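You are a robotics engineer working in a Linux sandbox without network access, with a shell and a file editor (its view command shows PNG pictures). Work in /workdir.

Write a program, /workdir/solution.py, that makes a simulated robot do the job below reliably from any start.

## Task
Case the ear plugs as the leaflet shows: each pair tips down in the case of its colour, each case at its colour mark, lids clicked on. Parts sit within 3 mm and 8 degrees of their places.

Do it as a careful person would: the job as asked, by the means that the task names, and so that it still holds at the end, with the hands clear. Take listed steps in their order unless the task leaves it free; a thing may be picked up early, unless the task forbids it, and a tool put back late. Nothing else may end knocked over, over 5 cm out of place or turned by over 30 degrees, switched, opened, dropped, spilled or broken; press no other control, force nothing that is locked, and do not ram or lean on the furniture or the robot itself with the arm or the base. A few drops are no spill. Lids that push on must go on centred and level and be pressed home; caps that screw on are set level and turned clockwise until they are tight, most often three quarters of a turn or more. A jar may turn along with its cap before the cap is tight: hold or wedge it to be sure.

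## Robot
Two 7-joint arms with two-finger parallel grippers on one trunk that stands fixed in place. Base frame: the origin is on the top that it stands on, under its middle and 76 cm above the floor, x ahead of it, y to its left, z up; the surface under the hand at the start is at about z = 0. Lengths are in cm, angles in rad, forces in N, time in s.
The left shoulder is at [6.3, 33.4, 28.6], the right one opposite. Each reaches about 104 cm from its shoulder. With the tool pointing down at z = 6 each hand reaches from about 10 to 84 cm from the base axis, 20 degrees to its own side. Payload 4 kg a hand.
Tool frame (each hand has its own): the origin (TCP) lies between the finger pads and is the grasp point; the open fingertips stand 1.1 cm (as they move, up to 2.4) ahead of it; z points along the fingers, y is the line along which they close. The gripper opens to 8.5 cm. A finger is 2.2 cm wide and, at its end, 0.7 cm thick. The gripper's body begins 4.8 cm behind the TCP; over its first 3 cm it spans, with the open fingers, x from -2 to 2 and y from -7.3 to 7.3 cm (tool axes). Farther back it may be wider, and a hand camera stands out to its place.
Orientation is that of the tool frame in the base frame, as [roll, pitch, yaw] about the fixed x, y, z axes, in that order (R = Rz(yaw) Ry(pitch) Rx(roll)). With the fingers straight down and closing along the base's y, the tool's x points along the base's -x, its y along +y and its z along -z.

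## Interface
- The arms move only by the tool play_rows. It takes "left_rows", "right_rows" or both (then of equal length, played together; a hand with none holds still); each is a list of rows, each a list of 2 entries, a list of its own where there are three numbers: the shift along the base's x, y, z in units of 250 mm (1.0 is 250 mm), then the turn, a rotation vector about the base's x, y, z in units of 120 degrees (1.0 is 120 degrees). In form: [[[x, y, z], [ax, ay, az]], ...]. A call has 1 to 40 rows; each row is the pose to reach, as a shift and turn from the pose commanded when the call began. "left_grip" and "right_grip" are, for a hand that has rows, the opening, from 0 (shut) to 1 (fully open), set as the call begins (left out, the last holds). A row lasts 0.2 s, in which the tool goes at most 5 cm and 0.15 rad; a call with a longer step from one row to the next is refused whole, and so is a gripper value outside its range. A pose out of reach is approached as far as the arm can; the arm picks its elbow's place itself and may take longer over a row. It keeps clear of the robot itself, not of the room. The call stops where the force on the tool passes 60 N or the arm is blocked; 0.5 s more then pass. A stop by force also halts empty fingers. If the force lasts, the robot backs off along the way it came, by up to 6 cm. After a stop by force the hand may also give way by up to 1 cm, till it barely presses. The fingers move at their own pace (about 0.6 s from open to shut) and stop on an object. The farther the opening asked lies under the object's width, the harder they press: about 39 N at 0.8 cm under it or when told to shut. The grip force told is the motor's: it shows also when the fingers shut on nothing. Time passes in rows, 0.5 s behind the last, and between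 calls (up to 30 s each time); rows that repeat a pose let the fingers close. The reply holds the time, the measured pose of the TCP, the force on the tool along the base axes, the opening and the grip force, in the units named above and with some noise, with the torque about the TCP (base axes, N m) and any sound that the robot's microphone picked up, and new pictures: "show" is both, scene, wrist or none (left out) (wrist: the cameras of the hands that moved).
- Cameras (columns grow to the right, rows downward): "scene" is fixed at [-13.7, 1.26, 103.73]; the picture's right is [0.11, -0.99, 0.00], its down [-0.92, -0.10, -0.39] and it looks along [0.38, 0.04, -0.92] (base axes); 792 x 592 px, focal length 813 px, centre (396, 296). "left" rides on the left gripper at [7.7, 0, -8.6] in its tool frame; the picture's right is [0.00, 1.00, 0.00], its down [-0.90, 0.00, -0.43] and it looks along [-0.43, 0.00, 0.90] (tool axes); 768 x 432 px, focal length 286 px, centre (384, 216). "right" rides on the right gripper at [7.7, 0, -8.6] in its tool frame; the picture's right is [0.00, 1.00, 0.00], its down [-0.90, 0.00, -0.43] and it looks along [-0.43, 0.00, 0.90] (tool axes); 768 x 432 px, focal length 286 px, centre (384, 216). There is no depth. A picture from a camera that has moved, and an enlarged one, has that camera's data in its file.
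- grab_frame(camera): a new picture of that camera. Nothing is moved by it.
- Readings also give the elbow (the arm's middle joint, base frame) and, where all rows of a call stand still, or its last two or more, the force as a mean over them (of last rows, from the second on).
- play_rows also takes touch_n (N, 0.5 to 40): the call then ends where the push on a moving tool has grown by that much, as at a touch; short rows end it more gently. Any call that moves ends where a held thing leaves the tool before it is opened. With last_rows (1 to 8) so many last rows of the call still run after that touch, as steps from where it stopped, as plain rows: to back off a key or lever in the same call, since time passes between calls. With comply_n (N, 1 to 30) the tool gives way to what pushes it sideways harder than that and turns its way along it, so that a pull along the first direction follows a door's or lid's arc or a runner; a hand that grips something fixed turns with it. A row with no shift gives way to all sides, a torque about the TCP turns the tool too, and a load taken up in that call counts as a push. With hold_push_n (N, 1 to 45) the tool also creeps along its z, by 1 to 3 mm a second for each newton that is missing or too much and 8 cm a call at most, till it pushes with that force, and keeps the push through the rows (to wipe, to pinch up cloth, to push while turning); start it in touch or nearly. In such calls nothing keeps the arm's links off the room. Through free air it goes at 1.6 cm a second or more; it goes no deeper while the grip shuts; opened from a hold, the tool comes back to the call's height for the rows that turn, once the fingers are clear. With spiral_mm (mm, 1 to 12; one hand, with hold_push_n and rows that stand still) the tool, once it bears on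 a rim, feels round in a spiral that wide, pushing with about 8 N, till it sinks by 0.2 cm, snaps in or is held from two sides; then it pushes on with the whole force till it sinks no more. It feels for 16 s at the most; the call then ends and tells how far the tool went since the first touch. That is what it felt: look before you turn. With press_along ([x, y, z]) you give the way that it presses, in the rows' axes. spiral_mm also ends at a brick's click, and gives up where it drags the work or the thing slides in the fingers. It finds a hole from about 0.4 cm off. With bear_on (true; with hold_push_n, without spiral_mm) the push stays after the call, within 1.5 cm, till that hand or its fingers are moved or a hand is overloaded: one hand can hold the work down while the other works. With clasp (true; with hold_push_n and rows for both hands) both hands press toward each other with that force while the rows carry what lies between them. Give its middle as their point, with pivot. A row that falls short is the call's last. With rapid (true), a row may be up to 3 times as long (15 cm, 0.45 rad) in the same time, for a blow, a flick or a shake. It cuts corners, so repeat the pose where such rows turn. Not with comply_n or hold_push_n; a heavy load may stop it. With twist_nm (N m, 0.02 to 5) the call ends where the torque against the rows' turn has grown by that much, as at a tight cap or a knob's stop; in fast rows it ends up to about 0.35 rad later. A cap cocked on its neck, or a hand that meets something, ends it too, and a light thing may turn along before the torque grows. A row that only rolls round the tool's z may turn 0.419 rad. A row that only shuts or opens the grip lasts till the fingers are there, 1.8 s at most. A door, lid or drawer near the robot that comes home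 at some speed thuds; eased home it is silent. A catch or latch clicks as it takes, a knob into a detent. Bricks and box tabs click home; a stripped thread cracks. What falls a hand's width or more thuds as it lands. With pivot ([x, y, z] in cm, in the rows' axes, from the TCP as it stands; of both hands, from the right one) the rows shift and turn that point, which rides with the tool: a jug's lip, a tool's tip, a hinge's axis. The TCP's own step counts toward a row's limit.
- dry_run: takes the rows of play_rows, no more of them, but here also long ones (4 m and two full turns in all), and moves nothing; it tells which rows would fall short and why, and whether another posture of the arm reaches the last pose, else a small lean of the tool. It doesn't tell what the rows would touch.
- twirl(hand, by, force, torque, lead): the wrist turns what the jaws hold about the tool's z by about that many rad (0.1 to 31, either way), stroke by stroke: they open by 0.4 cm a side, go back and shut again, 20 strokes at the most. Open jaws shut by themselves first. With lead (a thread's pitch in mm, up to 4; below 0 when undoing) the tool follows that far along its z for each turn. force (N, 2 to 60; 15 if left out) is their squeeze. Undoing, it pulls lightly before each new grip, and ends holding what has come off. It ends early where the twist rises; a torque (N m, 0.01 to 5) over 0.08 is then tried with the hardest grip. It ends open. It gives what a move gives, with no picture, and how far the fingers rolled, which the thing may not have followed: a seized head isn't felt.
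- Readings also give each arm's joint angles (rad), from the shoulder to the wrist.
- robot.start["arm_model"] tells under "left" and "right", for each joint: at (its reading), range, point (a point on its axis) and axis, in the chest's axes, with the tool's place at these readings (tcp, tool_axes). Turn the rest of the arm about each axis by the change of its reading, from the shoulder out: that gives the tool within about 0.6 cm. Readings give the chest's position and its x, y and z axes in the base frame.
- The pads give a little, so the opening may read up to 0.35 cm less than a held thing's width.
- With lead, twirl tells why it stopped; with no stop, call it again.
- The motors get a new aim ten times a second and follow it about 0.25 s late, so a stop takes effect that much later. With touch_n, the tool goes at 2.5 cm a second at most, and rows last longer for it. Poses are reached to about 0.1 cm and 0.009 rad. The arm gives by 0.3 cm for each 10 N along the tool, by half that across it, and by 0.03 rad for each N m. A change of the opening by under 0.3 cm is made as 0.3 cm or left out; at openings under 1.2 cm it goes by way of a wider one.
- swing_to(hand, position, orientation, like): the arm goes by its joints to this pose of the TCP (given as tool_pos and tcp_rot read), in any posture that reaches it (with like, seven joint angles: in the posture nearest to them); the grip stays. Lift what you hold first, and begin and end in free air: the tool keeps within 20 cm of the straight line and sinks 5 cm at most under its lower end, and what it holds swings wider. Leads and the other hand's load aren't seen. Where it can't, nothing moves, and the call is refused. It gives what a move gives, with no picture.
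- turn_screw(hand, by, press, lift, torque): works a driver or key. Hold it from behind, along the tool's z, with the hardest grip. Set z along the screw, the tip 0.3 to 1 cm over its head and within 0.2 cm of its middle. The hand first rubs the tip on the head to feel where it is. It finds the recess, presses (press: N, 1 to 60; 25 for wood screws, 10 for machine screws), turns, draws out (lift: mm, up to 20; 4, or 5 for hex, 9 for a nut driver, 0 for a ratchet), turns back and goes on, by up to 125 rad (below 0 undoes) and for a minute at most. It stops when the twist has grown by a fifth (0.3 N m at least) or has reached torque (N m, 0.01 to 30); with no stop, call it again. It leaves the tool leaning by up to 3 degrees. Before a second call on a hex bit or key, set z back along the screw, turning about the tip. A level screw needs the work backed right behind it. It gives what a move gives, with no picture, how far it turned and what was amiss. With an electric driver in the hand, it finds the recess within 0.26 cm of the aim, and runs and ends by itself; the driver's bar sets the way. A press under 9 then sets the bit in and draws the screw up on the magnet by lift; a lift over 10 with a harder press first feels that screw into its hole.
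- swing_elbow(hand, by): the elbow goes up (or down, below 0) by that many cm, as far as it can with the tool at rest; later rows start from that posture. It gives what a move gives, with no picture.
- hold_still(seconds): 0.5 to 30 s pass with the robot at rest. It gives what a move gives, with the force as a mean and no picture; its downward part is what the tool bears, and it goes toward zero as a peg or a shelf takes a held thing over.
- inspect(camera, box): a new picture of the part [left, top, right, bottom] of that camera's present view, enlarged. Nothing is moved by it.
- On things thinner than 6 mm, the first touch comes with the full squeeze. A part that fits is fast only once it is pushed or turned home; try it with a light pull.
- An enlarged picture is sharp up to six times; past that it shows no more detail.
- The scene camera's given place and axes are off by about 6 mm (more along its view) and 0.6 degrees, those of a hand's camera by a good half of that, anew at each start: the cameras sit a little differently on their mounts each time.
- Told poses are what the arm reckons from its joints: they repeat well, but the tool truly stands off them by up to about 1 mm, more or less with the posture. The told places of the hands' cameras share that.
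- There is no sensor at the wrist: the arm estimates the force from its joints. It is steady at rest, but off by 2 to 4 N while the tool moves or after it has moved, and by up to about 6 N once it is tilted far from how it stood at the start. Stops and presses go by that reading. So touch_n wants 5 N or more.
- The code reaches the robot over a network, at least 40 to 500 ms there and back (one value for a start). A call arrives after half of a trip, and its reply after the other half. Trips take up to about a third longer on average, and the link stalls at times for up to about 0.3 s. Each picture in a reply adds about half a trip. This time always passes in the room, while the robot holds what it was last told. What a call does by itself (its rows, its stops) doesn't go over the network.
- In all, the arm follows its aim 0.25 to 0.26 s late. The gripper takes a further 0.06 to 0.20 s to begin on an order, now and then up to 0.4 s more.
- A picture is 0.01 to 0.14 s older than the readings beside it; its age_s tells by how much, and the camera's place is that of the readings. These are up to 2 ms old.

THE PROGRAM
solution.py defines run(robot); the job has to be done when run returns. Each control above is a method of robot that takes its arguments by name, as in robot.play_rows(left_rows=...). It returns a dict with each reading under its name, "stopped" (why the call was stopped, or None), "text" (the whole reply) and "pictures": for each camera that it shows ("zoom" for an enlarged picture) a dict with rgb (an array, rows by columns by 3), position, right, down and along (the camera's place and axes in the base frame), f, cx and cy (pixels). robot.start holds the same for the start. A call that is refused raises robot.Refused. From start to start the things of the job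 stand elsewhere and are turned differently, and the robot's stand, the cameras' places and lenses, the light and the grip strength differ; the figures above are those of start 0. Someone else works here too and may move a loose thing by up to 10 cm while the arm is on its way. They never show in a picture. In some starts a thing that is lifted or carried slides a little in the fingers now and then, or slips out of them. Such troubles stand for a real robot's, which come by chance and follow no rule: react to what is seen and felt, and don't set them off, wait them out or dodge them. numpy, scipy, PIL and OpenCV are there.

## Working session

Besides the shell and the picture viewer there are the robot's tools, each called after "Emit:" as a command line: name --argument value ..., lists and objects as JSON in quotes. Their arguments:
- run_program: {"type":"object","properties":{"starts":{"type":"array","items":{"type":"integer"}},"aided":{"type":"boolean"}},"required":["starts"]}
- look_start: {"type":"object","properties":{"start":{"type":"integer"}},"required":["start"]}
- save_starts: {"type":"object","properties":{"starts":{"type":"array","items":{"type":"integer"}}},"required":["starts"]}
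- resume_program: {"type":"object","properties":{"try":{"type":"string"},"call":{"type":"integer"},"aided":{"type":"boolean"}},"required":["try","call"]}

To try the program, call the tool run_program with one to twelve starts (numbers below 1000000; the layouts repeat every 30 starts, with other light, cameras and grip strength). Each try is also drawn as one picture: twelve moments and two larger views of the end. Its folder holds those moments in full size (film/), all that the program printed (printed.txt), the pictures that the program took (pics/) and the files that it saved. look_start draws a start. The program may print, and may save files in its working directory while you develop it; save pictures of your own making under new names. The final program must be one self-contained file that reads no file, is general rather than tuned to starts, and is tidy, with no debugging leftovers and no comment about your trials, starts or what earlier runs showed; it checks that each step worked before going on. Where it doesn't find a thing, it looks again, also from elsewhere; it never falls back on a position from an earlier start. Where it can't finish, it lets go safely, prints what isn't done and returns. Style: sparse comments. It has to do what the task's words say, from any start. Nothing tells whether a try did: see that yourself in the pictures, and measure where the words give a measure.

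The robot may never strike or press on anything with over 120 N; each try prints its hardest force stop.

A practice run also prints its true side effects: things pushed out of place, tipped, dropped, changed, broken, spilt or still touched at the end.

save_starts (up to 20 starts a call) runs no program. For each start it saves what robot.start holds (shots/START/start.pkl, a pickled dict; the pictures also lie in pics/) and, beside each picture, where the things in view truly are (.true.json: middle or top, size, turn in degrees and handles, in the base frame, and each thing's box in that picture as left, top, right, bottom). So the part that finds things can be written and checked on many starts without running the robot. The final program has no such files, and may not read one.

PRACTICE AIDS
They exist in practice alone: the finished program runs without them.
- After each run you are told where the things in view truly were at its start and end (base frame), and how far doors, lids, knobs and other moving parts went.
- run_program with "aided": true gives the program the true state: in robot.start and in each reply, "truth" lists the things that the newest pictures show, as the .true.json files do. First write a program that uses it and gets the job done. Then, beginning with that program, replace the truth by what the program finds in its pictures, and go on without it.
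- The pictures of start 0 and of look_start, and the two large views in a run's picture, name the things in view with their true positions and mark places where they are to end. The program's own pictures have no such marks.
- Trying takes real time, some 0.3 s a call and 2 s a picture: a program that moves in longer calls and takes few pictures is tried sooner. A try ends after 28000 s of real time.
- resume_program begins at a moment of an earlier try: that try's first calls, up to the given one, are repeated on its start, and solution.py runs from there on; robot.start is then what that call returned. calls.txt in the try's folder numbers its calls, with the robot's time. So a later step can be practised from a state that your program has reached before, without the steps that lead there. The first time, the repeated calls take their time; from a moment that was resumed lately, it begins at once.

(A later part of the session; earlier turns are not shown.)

```bash
cd /workdir && cat src/a_geom.py src/b_parts.py src/e_arm.py
```

```text
"""Cases the ear plugs: cases into the stand, pairs of plugs into the cases, lids clicked on.

Lengths are in cm, angles in rad. Poses are 4 x 4 matrices in the base frame.
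"""
import copy
import itertools
from dataclasses import dataclass
from functools import partial

import cv2
import numpy as np
from scipy.spatial.transform import Rotation

X, Y, Z = np.eye(3)
DOWN = np.diag([-1.0, 1.0, -1.0])
rad = np.radians


class Failed(Exception):
    """A step didn't work; it may be tried again."""


# ---------------------------------------------------------------- geometry

def turn(vector):
    return cv2.Rodrigues(np.asarray(vector, float))[0]


def rotvec(R):
    return Rotation.from_matrix(R).as_rotvec()


def pose(p=(0, 0, 0), R=np.eye(3)):
    T = np.eye(4)
    T[:3, :3], T[:3, 3] = R, p
    return T


def shifted(T, by):
    return pose(T[:3, 3] + by, T[:3, :3])


def inv(T):
    return pose(-T[:3, :3].T @ T[:3, 3], T[:3, :3].T)


def apply(T, points):
    return np.asarray(points) @ T[:3, :3].T + T[:3, 3]


def norm(v):
    return np.linalg.norm(v, axis=-1)


def unit(v):
    return v / (norm(v)[..., None] + 1e-12)


def swing(a, b):
    """Rotation vector of the least turn that takes direction a to direction b."""
    axis = np.cross(a, b)
    if norm(axis) < 1e-9:
        return np.zeros(3) if a @ b > 0 else np.pi * unit(np.cross(a, (0.6, 0.8, 0.01)))
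    return unit(axis) * np.arctan2(norm(axis), a @ b)


def angle(a, b):
    return np.arctan2(norm(np.cross(a, b)), a @ b)


def heading_of(T):
    return np.arctan2(T[1, 0], T[0, 0])


def tool_axes(heading, lean=0.0, side=0.0):
    """Heading 0 has the camera toward the robot; a positive lean raises the camera's side."""
    return turn(Z * heading) @ DOWN @ turn(Y * lean) @ turn(X * side)



# ---------------------------------------------------------------- shapes

COLOURS = ("red", "teal", "purple", "white")
BOARD_TOP, STAND_TOP = 0.9, 3.1
PLACES = (9.3, 3.1, -3.1, -9.3)
MARK_X, POCKET_X, POCKET_DEPTH = -1.48, 1.2, 0.7
HOLE_X, PLUG_SEAT, LID_SEAT = 1.15, 0.5, 1.8
CUBE = np.array(list(itertools.product((-1.0, 1.0), repeat=3)))


def box(x, y, z):
    """A box, as the matrix that takes the cube from -1 to 1 there."""
    spans = np.array([x, y, z], float)
    return pose(spans.mean(1), np.diag((spans[:, 1] - spans[:, 0]) / 2))


def bar(a, b, half_x, half_y):
    """A box from a to b, both in the y-z plane."""
    a, b = np.array(a), np.array(b)
    return pose((a + b) / 2, np.c_[X * half_x, np.cross(unit(b - a), X) * half_y, (b - a) / 2])


def drum(radius, z):
    """Boxes that together make an eight-sided column."""
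    return [pose(R=turn(Z * a)) @ box((-radius, radius), (-0.41 * radius, 0.41 * radius), z) for a in rad((0, 45, 90, 135))]


def ring(half_x, half_y, radius, z, at=(0, 0)):
    points = []
    for k, (sx, sy) in enumerate(((1, 1), (-1, 1), (-1, -1), (1, -1))):
        a = (k + np.linspace(0, 1, 6)) * np.pi / 2
        points.append(np.c_[at[0] + sx * (half_x - radius) + radius * np.cos(a),
                            at[1] + sy * (half_y - radius) + radius * np.sin(a), np.full(6, z)])
    return np.vstack(points)


def circle(radius, z, at=(0, 0)):
    a = np.linspace(0, 2 * np.pi, 20, endpoint=False)
    return np.c_[at[0] + radius * np.cos(a), at[1] + radius * np.sin(a), np.full(20, z)]


def lathe(*profile):
    return np.vstack([circle(r, z) for z, r in profile])


@dataclass
class Shape:
    """Convex pieces make the silhouette; rims are flat outlines that face up. The origin is at the foot."""
    pieces: list
    rims: list
    boxes: list
    middle: float


CASE = Shape([np.vstack([ring(2.7, 1.6, 0.55, 0.05), ring(2.7, 1.6, 0.55, 1.75)]),
              np.vstack([ring(2.5, 1.4, 0.45, 1.8), ring(2.5, 1.4, 0.45, 2.15), ring(2.35, 1.3, 0.35, 2.3)])],
             [(circle(0.78, 2.3, (x, 0)), "dark") for x in (-HOLE_X, HOLE_X)],
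             [box((-2.7, 2.7), (-1.6, 1.6), (0, 1.8)), box((-2.5, 2.5), (-1.4, 1.4), (1.8, 2.3))], 1.15)
LID = Shape([np.vstack([ring(2.7, 1.6, 0.55, 0), ring(2.7, 1.6, 0.55, 2.1), ring(2.5, 1.4, 0.35, 2.3)])],
            [], [box((-2.7, 2.7), (-1.6, 1.6), (0, 2.3))], 1.15)
PLUG = Shape([lathe((0, 0.18), (0.45, 0.375), (0.93, 0.515), (1.47, 0.62)),
              lathe((1.47, 0.3), (2.95, 0.3), (3.0, 0.25))], [],
             [box((-0.55, 0.55), (-0.55, 0.55), (0.2, 1.55)), box((-0.3, 0.3), (-0.3, 0.3), (0, 3))], 1.5)
STEM = Shape([lathe((1.75, 0.3), (2.95, 0.3), (3.0, 0.25))], [], [], 2.5)
STAND = Shape([np.vstack([ring(4.16, 13.01, 0.6, 0), ring(4.2, 13.1, 0.6, -2.2)])],
              [(ring(0.45, 2.5, 0.2, 0, (MARK_X, y)), "any") for y in PLACES],
              [box((-4.2, 4.2), (-13.1, 13.1), (-2.2, 0))], 0.0)
BOARD = Shape([], [(ring(12, 35, 0.01, 0), "any")],
              [box((-12, 12), (-35, 35), (-2, 0))] +
              [box((x - 1.25, x + 1.25), (-33.4, -17.2), (0, 1.9)) for x in (-6.2, 0.2)], 0.0)
LEAFLET = Shape([], [], [pose(R=turn(Y * rad(20))) @ box((0, 3), (-21, 21), (0, 28.5))], 0.0)
MAST = box((-12, 8.5), (-5, 5), (0, 99))
BEYOND = np.array([box((21, 60), (-60, 60), (-1, 6)), box((-9, 60), (43, 60), (-1, 4)),
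                   box((12, 60), (-60, -39), (-1, 4)), box((-9, 60), (-80, -54), (-1, 42))])
SHAPES = {"case": CASE, "plug": PLUG, "lid": LID}


@dataclass(eq=False)
class Thing:
    kind: str
    colour: str
    pose: np.ndarray
    score: float = 0.0

    @property
    def shape(self):
        return SHAPES[self.kind]

    @property
    def centre(self):
        return apply(self.pose, Z * self.shape.middle)

    @property
    def tilt(self):
        return angle(self.pose[:3, 2], Z)

    @property
    def boxes(self):
        return self.pose @ np.array(self.shape.boxes)

    @property
    def name(self):
        return f"{self.colour} {self.kind}"


FULL_OPENING = 8.5


def fingertip(opening):
    """How far the fingertips stand ahead of the TCP."""
    return np.sqrt(5.75 ** 2 - (opening / 2 - 0.55) ** 2) - 3.36


def fingers(opening):
    """Boxes of the two fingers in the tool frame; the pads come first."""
    w, tip = opening / 2, fingertip(opening)
    one = [box((-1.1, 1.1), (w, w + 0.7), (tip - 3.8, tip)),
           box((-0.75, 0.75), (w + 0.7, w + 1.3), (tip - 3.8, tip - 1.15)),
           box((-1.9, 1.9), (w + 0.1, w + 1.25), (tip - 5.1, tip - 3.9)),
           bar((0, w + 0.7, tip - 4.5), (0, 1.3, -7.7), 1.9, 0.6),
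           bar((0, w + 1.0, tip - 4.3), (0, w + 2.4, tip - 6.3), 1.35, 0.6),
           bar((0, w + 2.4, tip - 6.1), (0, 3.6 + 0.7 * w, -8.0), 1.35, 0.65)]
    return np.array([mirror @ part for part in one for mirror in (np.eye(4), np.diag([1.0, -1, 1, 1]))])


HAND = np.array([box((-3.8, 3.8), (-4.3, 4.3), (-14, -7)), *drum(4.2, (-33, -14)),
                 pose((7.7, 0, -8.6), turn(Y * rad(-25.5))) @ box((-1.7, 1.7), (-2.3, 2.3), (-3, 0.3))])


# ---------------------------------------------------------------- arms

WRIST = 31.3


class Arm:
    def __init__(self, robot, name):
        self.robot, self.name = robot, name
        self.side = 1 if name == "left" else -1
        self.shoulder = np.add(robot.start["arm_model"][name]["point"][1], robot.start["chest position"])
        self.mount = np.eye(4)
        self.calibrated = self.parked = False
        self.read(robot.start)
        self.aim = self.pose
        self.lens = robot.start["pictures"][name]
        self.camera = inv(self.pose) @ camera_pose(self.lens)

    def read(self, reply):
        self.reply = reply
        R = Rotation.from_euler("xyz", reply[self.name + "_tcp_rot"]).as_matrix()
        self.pose = pose(reply[self.name + "_tool_pos"], R)
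        self.opening = reply[self.name + "_grip_width"]
        self.roll = reply[self.name + "_joint angles"][6]

    def look(self, at=None, height=7.0):
        """A new view; given a point, it is enlarged to about that many cm round it."""
        if at is None:
            reply = self.robot.grab_frame(camera=self.name)
        else:
            q = apply(inv(self.pose @ self.camera @ self.mount), at)
            size = np.array(self.lens["rgb"].shape[1::-1])
            half = size * np.clip(height * self.lens["f"] / q[2] / size[1], 1 / 5, 1) / 2
            middle = np.clip(q[:2] / q[2] * self.lens["f"] + size / 2, half, size - half)
            reply = self.robot.inspect(camera=self.name, box=[int(v) for v in (*(middle - half), *(middle + half))])
        return View(next(iter(reply["pictures"].values())), self)

    def bearing(self, p):
        return np.arctan2(p[1] - self.shoulder[1], p[0] - self.shoulder[0])

    def split(self, T, roll=0.0):
        """Position, heading and lean of a pose. The heading is wound as the last joint allows."""
        lean = swing(-Z, T[:3, 2])
        heading = heading_of(turn(-lean) @ T[:3, :3] @ DOWN)
        middle = self.bearing(T[:3, 3] - WRIST * T[:3, 2]) - np.pi - self.side * roll
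        heading += 2 * np.pi * np.round((middle - heading) / (2 * np.pi))
        return np.r_[T[:3, 3], heading, lean]

    def strain(self, T):
        """0 well inside the arm's reach, 1 and more at its limits."""
        wrist = T[:3, 3] - WRIST * T[:3, 2]
        stretch = norm(wrist - self.shoulder)
        roll = abs(self.split(T)[3] + np.pi - self.bearing(wrist))
        return max(0, (stretch - 67) / 5.5, (31 - stretch) / 5.5, (roll - rad(145)) / rad(22))

    def path(self, poses, step=4.0, turn_step=0.12):
        """Poses, a row apart, from the present aim through the given ones."""
        rows, a = [], self.split(self.aim, self.roll)
        for T in poses:
            d = self.split(T) - a
            if norm(d[:3]) < 12 and abs(abs(d[3]) - 2 * np.pi) < 0.3:
                d[3] -= np.sign(d[3]) * 2 * np.pi
            n = int(np.ceil(max(norm(d[:3]) / step, (abs(d[3]) + norm(d[4:])) / turn_step, 1)))
            for k in range(1, n + 1):
                q = a + d * k / n
                rows.append(pose(q[:3], turn(q[4:]) @ tool_axes(q[3])))
            a = a + d
        return rows

    def rows(self, poses):
        return {self.name + "_rows": [[((T[:3, 3] - self.aim[:3, 3]) / 25).tolist(),
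                                       (rotvec(T[:3, :3] @ self.aim[:3, :3].T) / rad(120)).tolist()] for T in poses]}

    def reaches(self, *poses):
        try:
            return "fall short" not in self.robot.dry_run(**self.rows(self.path(poses, 30, 1.0)[:40]))["text"]
        except self.robot.Refused:
            return False

    def play(self, poses, opening=None, **options):
        """Plays one call; false if it was stopped or fell short."""
        if opening is not None:
            options[self.name + "_grip"] = float(np.clip(opening / FULL_OPENING, 0, 1))
        try:
            self.read(self.robot.play_rows(**self.rows(poses), **options))
        except self.robot.Refused as refusal:
            raise Failed(f"a move was refused: {refusal}")
        arrived = not self.reply["stopped"] and "short by" not in self.reply["text"]
        self.aim = poses[-1] if arrived else self.pose
        return arrived

    def attempt(self, *poses, step=4.0, opening=None, **options):
        rows = self.path(poses, step)
        rows += rows[-1:]
        while rows:
            turns = [norm(rotvec(T[:3, :3] @ self.aim[:3, :3].T)) for T in rows[:40]]
            n = next((k for k, a in enumerate(turns) if a > 2.9), len(turns))
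            if not self.play(rows[:n], opening, **options):
                return False
            rows, opening = rows[n:], None
        return True

    def move(self, *poses, **options):
        if not self.attempt(*poses, **options):
            raise Failed(f"the {self.name} arm didn't get there: {self.reply['stopped'] or 'out of reach'}")

    def grip(self, opening):
        self.play([self.aim], opening)

    def arc(self, start, end):
        return [pose(np.r_[self.shoulder[:2], 51] + turn(Z * a) @ X * 31, tool_axes(a - 0.75 * np.pi))
                for a in np.linspace(start, end, 6)]

    def park(self):
        """Swings the hand high up and out to its own side, out of the other arm's way."""
        if not self.parked:
            self.move(shifted(self.aim, Z * max(0, 30 - self.aim[2, 3])),
                      *self.arc(self.bearing(self.aim[:3, 3]), self.side * np.pi / 2))
            self.parked = True

    def unpark(self, toward):
        if self.parked:
            self.parked = False
            self.move(*self.arc(self.side * np.pi / 2, self.bearing(toward)))
```

```bash
cd /workdir && cat src/c_vision.py src/d_find.py
```

```text
# ---------------------------------------------------------------- pictures

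def cue(rgb, name):
    """Grows by about 1 from the surroundings to a thing of that colour."""
    r, g, b = np.moveaxis(rgb, -1, 0)
    total = r + g + b + 30
    if name == "red":
        return np.minimum(np.minimum(r - g, r - b), r - 2 * g + b) / total / 0.3
    if name == "teal":
        return (np.minimum(g, b) - r) / total / 0.22
    if name == "purple":
        return np.minimum(b - g, 2 * (r - g)) / total / 0.18
    if name == "wood":
        return np.clip((r - b) / total / 0.14, 0, 1) - np.clip(cue(rgb, "red"), 0, 1)
    if name == "dark":
        return -np.log(total) / 0.5
    return np.log(np.minimum(np.minimum(r, g), b) + 10) / (0.7 if name == "white" else 0.2)


def camera_pose(picture):
    return pose(picture["position"], turn(rotvec(np.c_[picture["right"], picture["down"], picture["along"]])))


class View:
    """A hand camera's picture, with a mask of what the fingers hide."""

    def __init__(self, picture, arm):
        self.arm, self.tool = arm, arm.pose
        self.rgb = cv2.GaussianBlur(np.asarray(picture["rgb"], np.float32), (0, 0), 0.7)
        self.told = camera_pose(picture)
        self.f, self.centre = picture["f"], np.array([picture["cx"], picture["cy"]]) - 0.5
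        self.hidden = np.zeros(self.rgb.shape[:2], np.uint8)
        self.hide(self.tool @ np.concatenate([fingers(arm.opening), HAND[:1]]), 0.0 if arm.calibrated else 0.5)

    @property
    def camera(self):
        return self.told @ self.arm.mount

    def project(self, points):
        q = apply(inv(self.camera), points)
        return q[..., :2] / np.maximum(q[..., 2:], 0.5) * self.f + self.centre

    def scale(self, point):
        return self.f / max(apply(inv(self.camera), point)[2], 0.5)

    def hide(self, boxes, margin):
        for B in boxes:
            corners = self.project(apply(B, CUBE * (1 + margin / norm(B[:3, :3].T))))
            cv2.fillConvexPoly(self.hidden, cv2.convexHull(np.clip(corners, -2e4, 2e4).astype(np.int32)), 1)

    def without(self, boxes, margin=0.1):
        view = copy.copy(self)
        view.hidden = self.hidden.copy()
        view.hide(boxes, margin)
        return view

    def shows(self, point):
        eye = self.camera[:3, 3]
        return self.sample(self.project([[point]]))[1].all() and angle(point - eye, -Z) < rad(58)

    def sample(self, uv):
        """Colours at a grid of picture points, and where they count."""
        uv = np.clip(uv, -9, 9000).astype(np.float32)
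        hidden = cv2.remap(self.hidden, uv, None, cv2.INTER_NEAREST, borderValue=1)
        return cv2.remap(self.rgb, uv, None, cv2.INTER_LINEAR, borderMode=cv2.BORDER_REPLICATE), hidden == 0


def along_loop(points, uv, spacing):
    """Evenly spaced points of a closed outline, their pixels and their outward normals."""
    edges = np.roll(uv, -1, 0) - uv
    ends = np.r_[0, np.cumsum(norm(edges))]
    s = np.arange(spacing / 2, max(ends[-1], spacing), max(spacing, ends[-1] / 400))
    k = np.minimum(np.searchsorted(ends, s), len(uv)) - 1
    t = ((s - ends[k]) / (ends[k + 1] - ends[k] + 1e-9))[:, None]
    outward = np.sign(np.sum(uv[:, 0] * edges[:, 1] - uv[:, 1] * edges[:, 0]))
    return points[k] + t * (np.roll(points, -1, 0)[k] - points[k]), unit(edges[k, ::-1]) * (outward, -outward)


def outlines(shape, T, view, colour):
    """What the view should show of the shape: points, normals in the picture and cue of each outline."""
    spacing = max(2.5, 0.12 * view.scale(T[:3, 3]))
    hulls, found = [], []
    for piece in shape.pieces:
        points = apply(T, piece)
        uv = view.project(points)
        k = cv2.convexHull(uv.astype(np.float32), returnPoints=False)[:, 0]
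        hulls.append((points[k], uv[k]))
    for own in hulls:
        points, normals = along_loop(*own, spacing)
        for other in hulls:
            if other is not own:
                corners, inward = along_loop(other[1], other[1], spacing)
                outside = ((view.project(points)[:, None] - corners) * inward).sum(2).max(1) > 0.3
                points, normals = points[outside], normals[outside]
        found.append((points, normals, colour))
    if unit(view.camera[:3, 3] - T[:3, 3]) @ T[:3, 2] > 0.25:
        for rim, name in shape.rims:
            points = apply(T, rim)
            found.append((*along_loop(points, view.project(points), spacing), name))
    return [outline for outline in found if len(outline[0])]


def find_edges(shape, T, view, colour, reach):
    """Searches across the outlines, reach cm to each side.

    Gives for each point in sight: the point, the slope of its pixel offset with its place, the edge's offset in
    pixels and the edge's strength from 0 to 1; also the share of the points that is in sight.
    """
    scale = view.scale(T[:3, 3])
    step = max(reach * scale, 1.5) / 8
    span = int(np.ceil(max(1.0, 0.025 * scale) / step))
    across = step * np.arange(-9 - span, 10 + span)
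    camera, rows, total = view.camera, [np.zeros((0, 8))], 1
    for points, normals, name in outlines(shape, T, view, colour):
        grid = view.project(points)[:, None] + across[:, None] * normals[:, None]
        aside = normals[:, None, ::-1] * (1, -1) * max(0.8, 0.04 * scale)
        samples = [view.sample(grid + k * aside) for k in (-1, 0, 1)]
        rgb, seen = np.mean([s[0] for s in samples], 0), samples[1][1]
        if name == "any":
            rise = norm(rgb[:, :-2 * span] - rgb[:, 2 * span:]) / (rgb[:, span:-span].mean(2) + 20) / 0.2
        else:
            level = cue(rgb, name)
            rise = (level[:, :-2 * span] - level[:, 2 * span:]) / 0.5
        rise *= seen[:, :-2 * span] & seen[:, 2 * span:]
        peak = (rise[:, 1:-1] >= rise[:, :-2]) & (rise[:, 1:-1] >= rise[:, 2:])
        k = np.argmax(peak * np.tanh(rise[:, 1:-1]) * (1 - 0.6 * np.linspace(-1, 1, 17) ** 2), 1)
        i = np.arange(len(k))
        a, b, c = rise[i, k], rise[i, k + 1], rise[i, k + 2]
        offset = step * (k - 8 + np.clip(0.5 * (a - c) / np.minimum(a - 2 * b + c, -1e-6), -0.5, 0.5))
        q = apply(inv(camera), points)
        slope = np.c_[normals, -(normals * q[:, :2]).sum(1) / q[:, 2]] * (view.f / q[:, 2:]) @ camera[:3, :3].T
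        in_sight = seen[:, 9:10 + 2 * span].all(1) & (q[:, 2] > 1)
        rows.append(np.c_[points, slope, offset, np.clip(b, 0, 1) * peak[i, k]][in_sight])
        total += len(points)
    rows = np.vstack(rows)
    return rows[:, :3], rows[:, 3:6], rows[:, 6], rows[:, 7], len(rows) / total


def robust_step(J, offsets, weights, tolerance, stiffness, pull):
    step = np.zeros(J.shape[1])
    for _ in range(4):
        w = weights / (1 + ((offsets - J @ step) / tolerance) ** 2) / tolerance ** 2
        step = np.linalg.solve(J.T @ (J * w[:, None]) + stiffness, J.T @ (w * offsets) + stiffness @ pull)
    return step


def nudged(T, step, about):
    R = turn(step[3:])
    return pose(about + step[:3] + R @ (T[:3, 3] - about), R @ T[:3, :3])


FREE = (3, 3, 3, 1, 1, 1)
FLAT = (3, 3, 1e-3, 1e-4, 1e-4, 1)


def fit(shape, start, views, colour, reaches=(0.6, 0.4, 0.25, 0.15, 0.1), play=FREE, axes=np.eye(3)):
    """Moves the shape onto its edges in the views. Gives its pose and a score from 0 to 1.

    Play tells how far it may well lie from the start, along and about the given axes.
    """
    T, frame = start, np.kron(np.eye(2), axes)
    stiffness = frame @ np.diag(1 / np.square(play)) @ frame.T
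    for reach in reaches:
        centre = apply(T, Z * shape.middle)
        found = [find_edges(shape, T, view, colour, reach) for view in views]
        points, slopes, offsets, strengths = (np.concatenate(part) for part in list(zip(*found))[:4])
        pull = np.r_[apply(start, Z * shape.middle) - centre, rotvec(start[:3, :3] @ T[:3, :3].T)]
        J = np.c_[slopes, np.cross(points - centre, slopes)]
        tolerance = np.maximum(0.5, 0.35 * reach * norm(slopes))
        T = nudged(T, robust_step(J, offsets, 0.2 * strengths, tolerance, stiffness, pull), centre)
    return T, agreement(shape, T, views, colour)


def agreement(shape, T, views, colour):
    hits = sights = 0.0
    for view in views:
        _, slopes, offsets, strengths, share = find_edges(shape, T, view, colour, 0.12)
        if len(offsets):
            hits += share * np.mean(strengths / (1 + (offsets / np.maximum(1.0, 0.06 * norm(slopes))) ** 4))
            sights += share
    return hits / max(sights, 0.3)


# ---------------------------------------------------------------- finding things

CELL = 0.15


class Chart:
    """A top view of part of the bench; rows go along x, columns along y."""

    def __init__(self, x, y):
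        self.xy = np.stack(np.meshgrid(np.arange(*x, CELL), np.arange(*y, CELL), indexing="ij"), -1)

    def layer(self, view, z):
        """The view laid on a level plane, and where it shows that plane steeply enough."""
        rgb, seen = view.sample(view.project(np.dstack([self.xy, np.full(self.xy.shape[:2], z)])))
        eye = view.camera[:3, 3]
        return rgb, seen & (norm(self.xy - eye[:2]) < 1.5 * (eye[2] - z))

    def inner(self, margin):
        return np.minimum(self.xy - self.xy[0, 0], self.xy[-1, -1] - self.xy).min(2) > margin

    def covered(self, boxes, margin):
        area = np.zeros(self.xy.shape[:2], np.uint8)
        for B in boxes:
            corners = apply(B, CUBE * (1 + margin / norm(B[:3, :3].T)))[:, :2]
            cv2.fillConvexPoly(area, cv2.convexHull(np.int32((corners - self.xy[0, 0])[:, ::-1] / CELL + 0.5)), 1)
        return area > 0

    def scan(self, image, pattern, radius, yaws):
        """The best match of a pattern at each place, and its turn. A pattern is a list of (weight, area)."""
        r = CELL * np.arange(-int(radius / CELL), int(radius / CELL) + 1)
        x, y = np.meshgrid(r, r, indexing="ij")
        scores = []
        for a in yaws:
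            areas = pattern(x * np.cos(a) + y * np.sin(a), y * np.cos(a) - x * np.sin(a))
            kernel = sum(weight * area / area.sum() for weight, area in areas)
            scores.append(cv2.filter2D(np.float32(image), -1, np.float32(kernel), borderType=cv2.BORDER_CONSTANT))
        return np.max(scores, 0), np.asarray(yaws)[np.argmax(scores, 0)]

    def best(self, scores, yaws, z):
        at = np.unravel_index(np.argmax(scores), scores.shape)
        return pose((*self.xy[at], z), turn(Z * yaws[at])), scores[at]


def rim_distance(u, v, half_u, half_v):
    return np.maximum(abs(u) - half_u, abs(v) - half_v)


def stand_pattern(u, v):
    rim = rim_distance(u, v, 4.2, 13.1)
    mark = np.min([rim_distance(u - MARK_X, v - y, 0.45, 2.5) for y in PLACES], 0)
    return [(1, (rim < 0) & (mark > 0) & ((rim > -0.7) | (mark < 0.4))), (-0.5, mark < 0),
            (-0.5, (rim > 0) & (rim < 1))]


def spot_stand(view, near=None):
    """The stand's rough pose in one view, and a score."""
    if near is None:
        chart, yaws = Chart((8, 52), (-38, 38)), rad(np.arange(-24, 25, 3))
    else:
        chart, yaws = Chart(near[0, 3] + np.array([-11, 11]), near[1, 3] + np.array([-18, 18])), [heading_of(near)]
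    rgb, seen = chart.layer(view, STAND_TOP)
    scores = chart.scan((np.clip(cue(rgb, "wood"), 0, 1) - 0.5) * seen, stand_pattern, 15, yaws)
    return fit(STAND, chart.best(*scores, STAND_TOP)[0], [view], "any", (0.5, 0.3, 0.2), FLAT)[0], scores[0].max()


def calibrate(arm, stand, views):
    """Finds how the hand's camera sits on its mount, along with the stand's pose."""
    stiffness = np.diag(1 / np.square([9, 9, 1e-3, 1e-4, 1e-4, 1, 0.5, 0.5, 0.5, 0.02, 0.02, 0.02]))
    spotted = {view: T for view in views for T, score in [spot_stand(view, stand)] if score > 0.45}
    if len(spotted) < 3:
        return stand, 0.0
    for k, reach in enumerate((0.4, 0.4, 0.3, 0.2, 0.15, 0.1, 0.1)):
        parts = []
        for view, near in spotted.items():
            near = stand if k else near
            points, slopes, offsets, strengths, _ = find_edges(STAND, near, view, "any", reach)
            offsets += (slopes * (points - apply(stand @ inv(near), points))).sum(1)
            R, eye = view.camera[:3, :3], view.camera[:3, 3]
            parts.append(np.c_[slopes, np.cross(points - stand[:3, 3], slopes), -slopes @ R,
                               -np.cross(points - eye, slopes) @ R, offsets, strengths])
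        parts = np.vstack(parts)
        pull = -np.r_[np.zeros(6), arm.mount[:3, 3], rotvec(arm.mount[:3, :3])]
        tolerance = 5 * reach if k else 8
        step = robust_step(parts[:, :12], parts[:, 12], parts[:, 13], tolerance, stiffness, pull)
        stand = nudged(stand, step[:6], stand[:3, 3])
        arm.mount = arm.mount @ pose(step[6:9], turn(step[9:]))
    return stand, agreement(STAND, stand, list(spotted), "any")


def standing_out(chart, view, z, colour):
    """How much each place of the plane at z has the colour; NaN where it isn't seen."""
    rgb, seen = chart.layer(view, z)
    level = cue(rgb, colour)
    if colour in ("white", "clear") and seen.any():
        steps = 30 if colour == "white" else 8
        coarse = np.where(seen, level, np.median(level[seen]))[::3, ::3]
        ground = cv2.medianBlur(np.uint8(np.clip(coarse * steps, 0, 255)), 25)
        level = level - cv2.resize(ground / np.float32(steps), level.shape[::-1])
    return np.where(seen, level, np.nan)


def hull(chart, views, z, colour):
    """The colour that nearly all views agree on at height z."""
    layers = np.sort([standing_out(chart, view, z, colour) for view in views], 0)
    count = np.isfinite(layers).sum(0)
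    return np.where(count > 1, np.take_along_axis(layers, (np.maximum(count - 1, 0) // 3)[None], 0)[0], 0)


def box_pattern(u, v):
    rim = rim_distance(u, v, 2.7, 1.6)
    return [(1, (rim < 0) & (rim > -0.8)), (-1, (rim > 0.3) & (rim < 1.1))]


def plug_pattern(u, v):
    r = np.hypot(u, v)
    return [(1, r < 0.4), (-1.4, (r > 1.0) & (r < 1.4))]


def leaflet_pattern(u, v):
    strip = (u > 0) & (u < 1)
    return [(1, strip & (abs(v) < 21)), (-0.7, (u < 0) & (u > -1) & (abs(v) < 21)),
            (-0.3, strip & (abs(v) > 21) & (abs(v) < 23))]


def find_leaflet(stand, views):
    """The middle of the leaflet's foot, or None."""
    chart = Chart(stand[0, 3] + np.array([9, 26]), (-50, 55))
    light = np.clip(hull(chart, views, 0.3, "white"), 0, 0.6)
    T, score = chart.best(*chart.scan(light, leaflet_pattern, 24, rad(np.arange(-9, 10, 1.5))), 0)
    return T if score > 0.2 else None


def resting_poses(kind, centre, yaw, tumbled):
    """The ways a thing with its middle about there may stand or lie."""
    if kind == "plug":
        turns = [np.eye(3)] + [turn(Z * a) @ turn(Y * rad(80)) for a in rad(np.arange(0, 360, 40))]
    else:
        sides = [np.zeros(3)] + ([X * np.pi, X * np.pi / 2, -X * np.pi / 2] if tumbled else [])
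        turns = [turn(Z * (yaw + a)) @ turn(side) for side in sides for a in (0, 0.5, -0.5, np.pi / 2)]
        if tumbled:
            turns += [turn(Z * a) @ turn(Y * np.pi / 2) for a in rad(np.arange(0, 360, 45))]
    return [pose(centre - R[:, 2] * SHAPES[kind].middle, R) for R in turns]


def tidied(thing):
    """A plug's turn about its own axis can't be seen; it is chosen so that a lying plug's y is level."""
    if thing.kind == "plug":
        axis = thing.pose[:3, 2]
        twist = np.arctan2(axis[1], axis[0]) if thing.tilt > rad(45) else 0
        thing.pose = pose(thing.pose[:3, 3], turn(swing(Z, axis)) @ turn(Z * twist))
    return thing


def settled(thing, views):
    """Refits a thing as resting in the usual way, and keeps that if it fits about as well."""
    lying = thing.kind == "plug" and rad(65) < thing.tilt < rad(100)
    if lying:
        axis, height = thing.pose[:3, 2], min((0, BOARD_TOP, STAND_TOP), key=lambda z: abs(z + 0.6 - thing.centre[2]))
        step = np.r_[0, 0, height + 0.6 - thing.centre[2], unit(np.cross(Z, axis)) * (rad(80) - thing.tilt)]
        play = (3, 3, 1e-3, 5e-3, 5e-3, 1)
    elif thing.tilt < rad(7):
        step, play = np.r_[0, 0, 0, swing(thing.pose[:3, 2], Z)], (3, 3, 3, 1e-4, 1e-4, 1)
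    else:
        return tidied(thing)
    T, score = fit(thing.shape, nudged(thing.pose, step, thing.centre), views, thing.colour, (0.3, 0.15, 0.1, 0.07), play)
    if score > thing.score - (0.08 if lying else 0.03):
        thing.pose, thing.score = T, max(score, thing.score)
    return tidied(thing)


def recognise(kind, colour, centre, yaw, views, tumbled=False):
    """The thing that fits the views best near a place."""
    best = Thing(kind, colour, pose(centre))
    reaches = (0.6, 0.4, 0.25, 0.15, 0.1) if kind == "plug" else (0.9, 0.6, 0.4, 0.25, 0.15, 0.1)
    for start in resting_poses(kind, centre, yaw, tumbled):
        found = Thing(kind, colour, *fit(SHAPES[kind], start, views, colour, reaches))
        if found.score > best.score and norm(found.centre - centre) < 2.2:
            best = found
        if best.score > 0.85:
            break
    return settled(best, views)


def search(kind, colour, count, chart, views, allowed, tumbled=False):
    """Up to count things of one kind and colour, the best first."""
    pattern, radius, yaws = (plug_pattern, 1.5, [0]) if kind == "plug" else (box_pattern, 5, rad(np.arange(0, 180, 12)))
    heights = {"case": (1.7,), "plug": (0.6, 1.4, 2.2), "lid": (2.2,)}[kind]
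    scans = []
    for z in heights:
        level = hull(chart, views, z, colour)
        level = np.clip(np.minimum(level, 4.2 - level) if kind == "lid" else level, 0, 1)
        scans.append(chart.scan(level, pattern, radius, yaws))
    scores, turns = np.moveaxis(np.array(scans), 1, 0)
    scores *= allowed & chart.inner(2)
    found = []
    for _ in range(count + 7):
        k, i, j = np.unravel_index(np.argmax(scores), scores.shape)
        if scores[k, i, j] < 0.25 or sum(thing.score > 0.7 for thing in found) >= count:
            break
        centre = np.r_[chart.xy[i, j], heights[k]]
        thing = recognise(kind, colour, centre, turns[k, i, j], [v for v in views if v.shows(centre)], tumbled)
        scores[:, norm(chart.xy - centre[:2]) < 0.65 * radius] = 0
        if thing.score > 0.45 and all(norm(thing.centre - other.centre) > 0.6 * radius for other in found):
            found.append(thing)
            scores[:, chart.covered(thing.boxes, 0.3)] = 0
    return sorted(found, key=lambda thing: -thing.score)[:count]


def measure(thing, views):
    """The thing as close views show it."""
    T, score = fit(thing.shape, thing.pose, views, thing.colour, (0.6, 0.4, 0.25, 0.15, 0.1, 0.07))
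    best = settled(Thing(thing.kind, thing.colour, T, score), views)
    if best.score < 0.7:
        other = recognise(thing.kind, thing.colour, thing.centre, heading_of(thing.pose), views, True)
        best = max(best, other, key=lambda found: found.score)
    return best


def measure_held(thing, T, view):
    """The pose of a thing between the fingers, where it may have slid down or turned on the pads."""
    closing = view.tool[:3, 1]
    up = unit(Z - closing * closing[2])
    axes = np.c_[np.cross(closing, up), closing, up]
    centre = apply(T, Z * thing.shape.middle)
    reaches = (0.4, 0.25, 0.15, 0.1, 0.07)
    best, slid = (fit(thing.shape, shifted(T, -up * slide), [view], thing.colour, reaches,
                      (0.003, 0.05, 0.5, 1e-4, 1e-3, 1e-4), axes) for slide in (0, 0.5))
    best = slid if slid[1] > max(0.4, best[1] + 0.05) else best
    doubt, gain = (0.35, 0.35) if thing.kind == "plug" else (0.7, 0.12)
    if best[1] < doubt:
        for a in (0, 0.25, -0.25, 0.6, -0.6):
            start = nudged(best[0] if a == 0 else T, np.r_[0, 0, 0, closing * a], centre + up * 0.5)
            found = fit(thing.shape, start, [view], thing.colour, (0.6, *reaches), (0.3, 0.05, 0.5, 1e-4, 0.2, 1e-4), axes)
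            best = found if found[1] > best[1] + gain else best
    return best[0]
```

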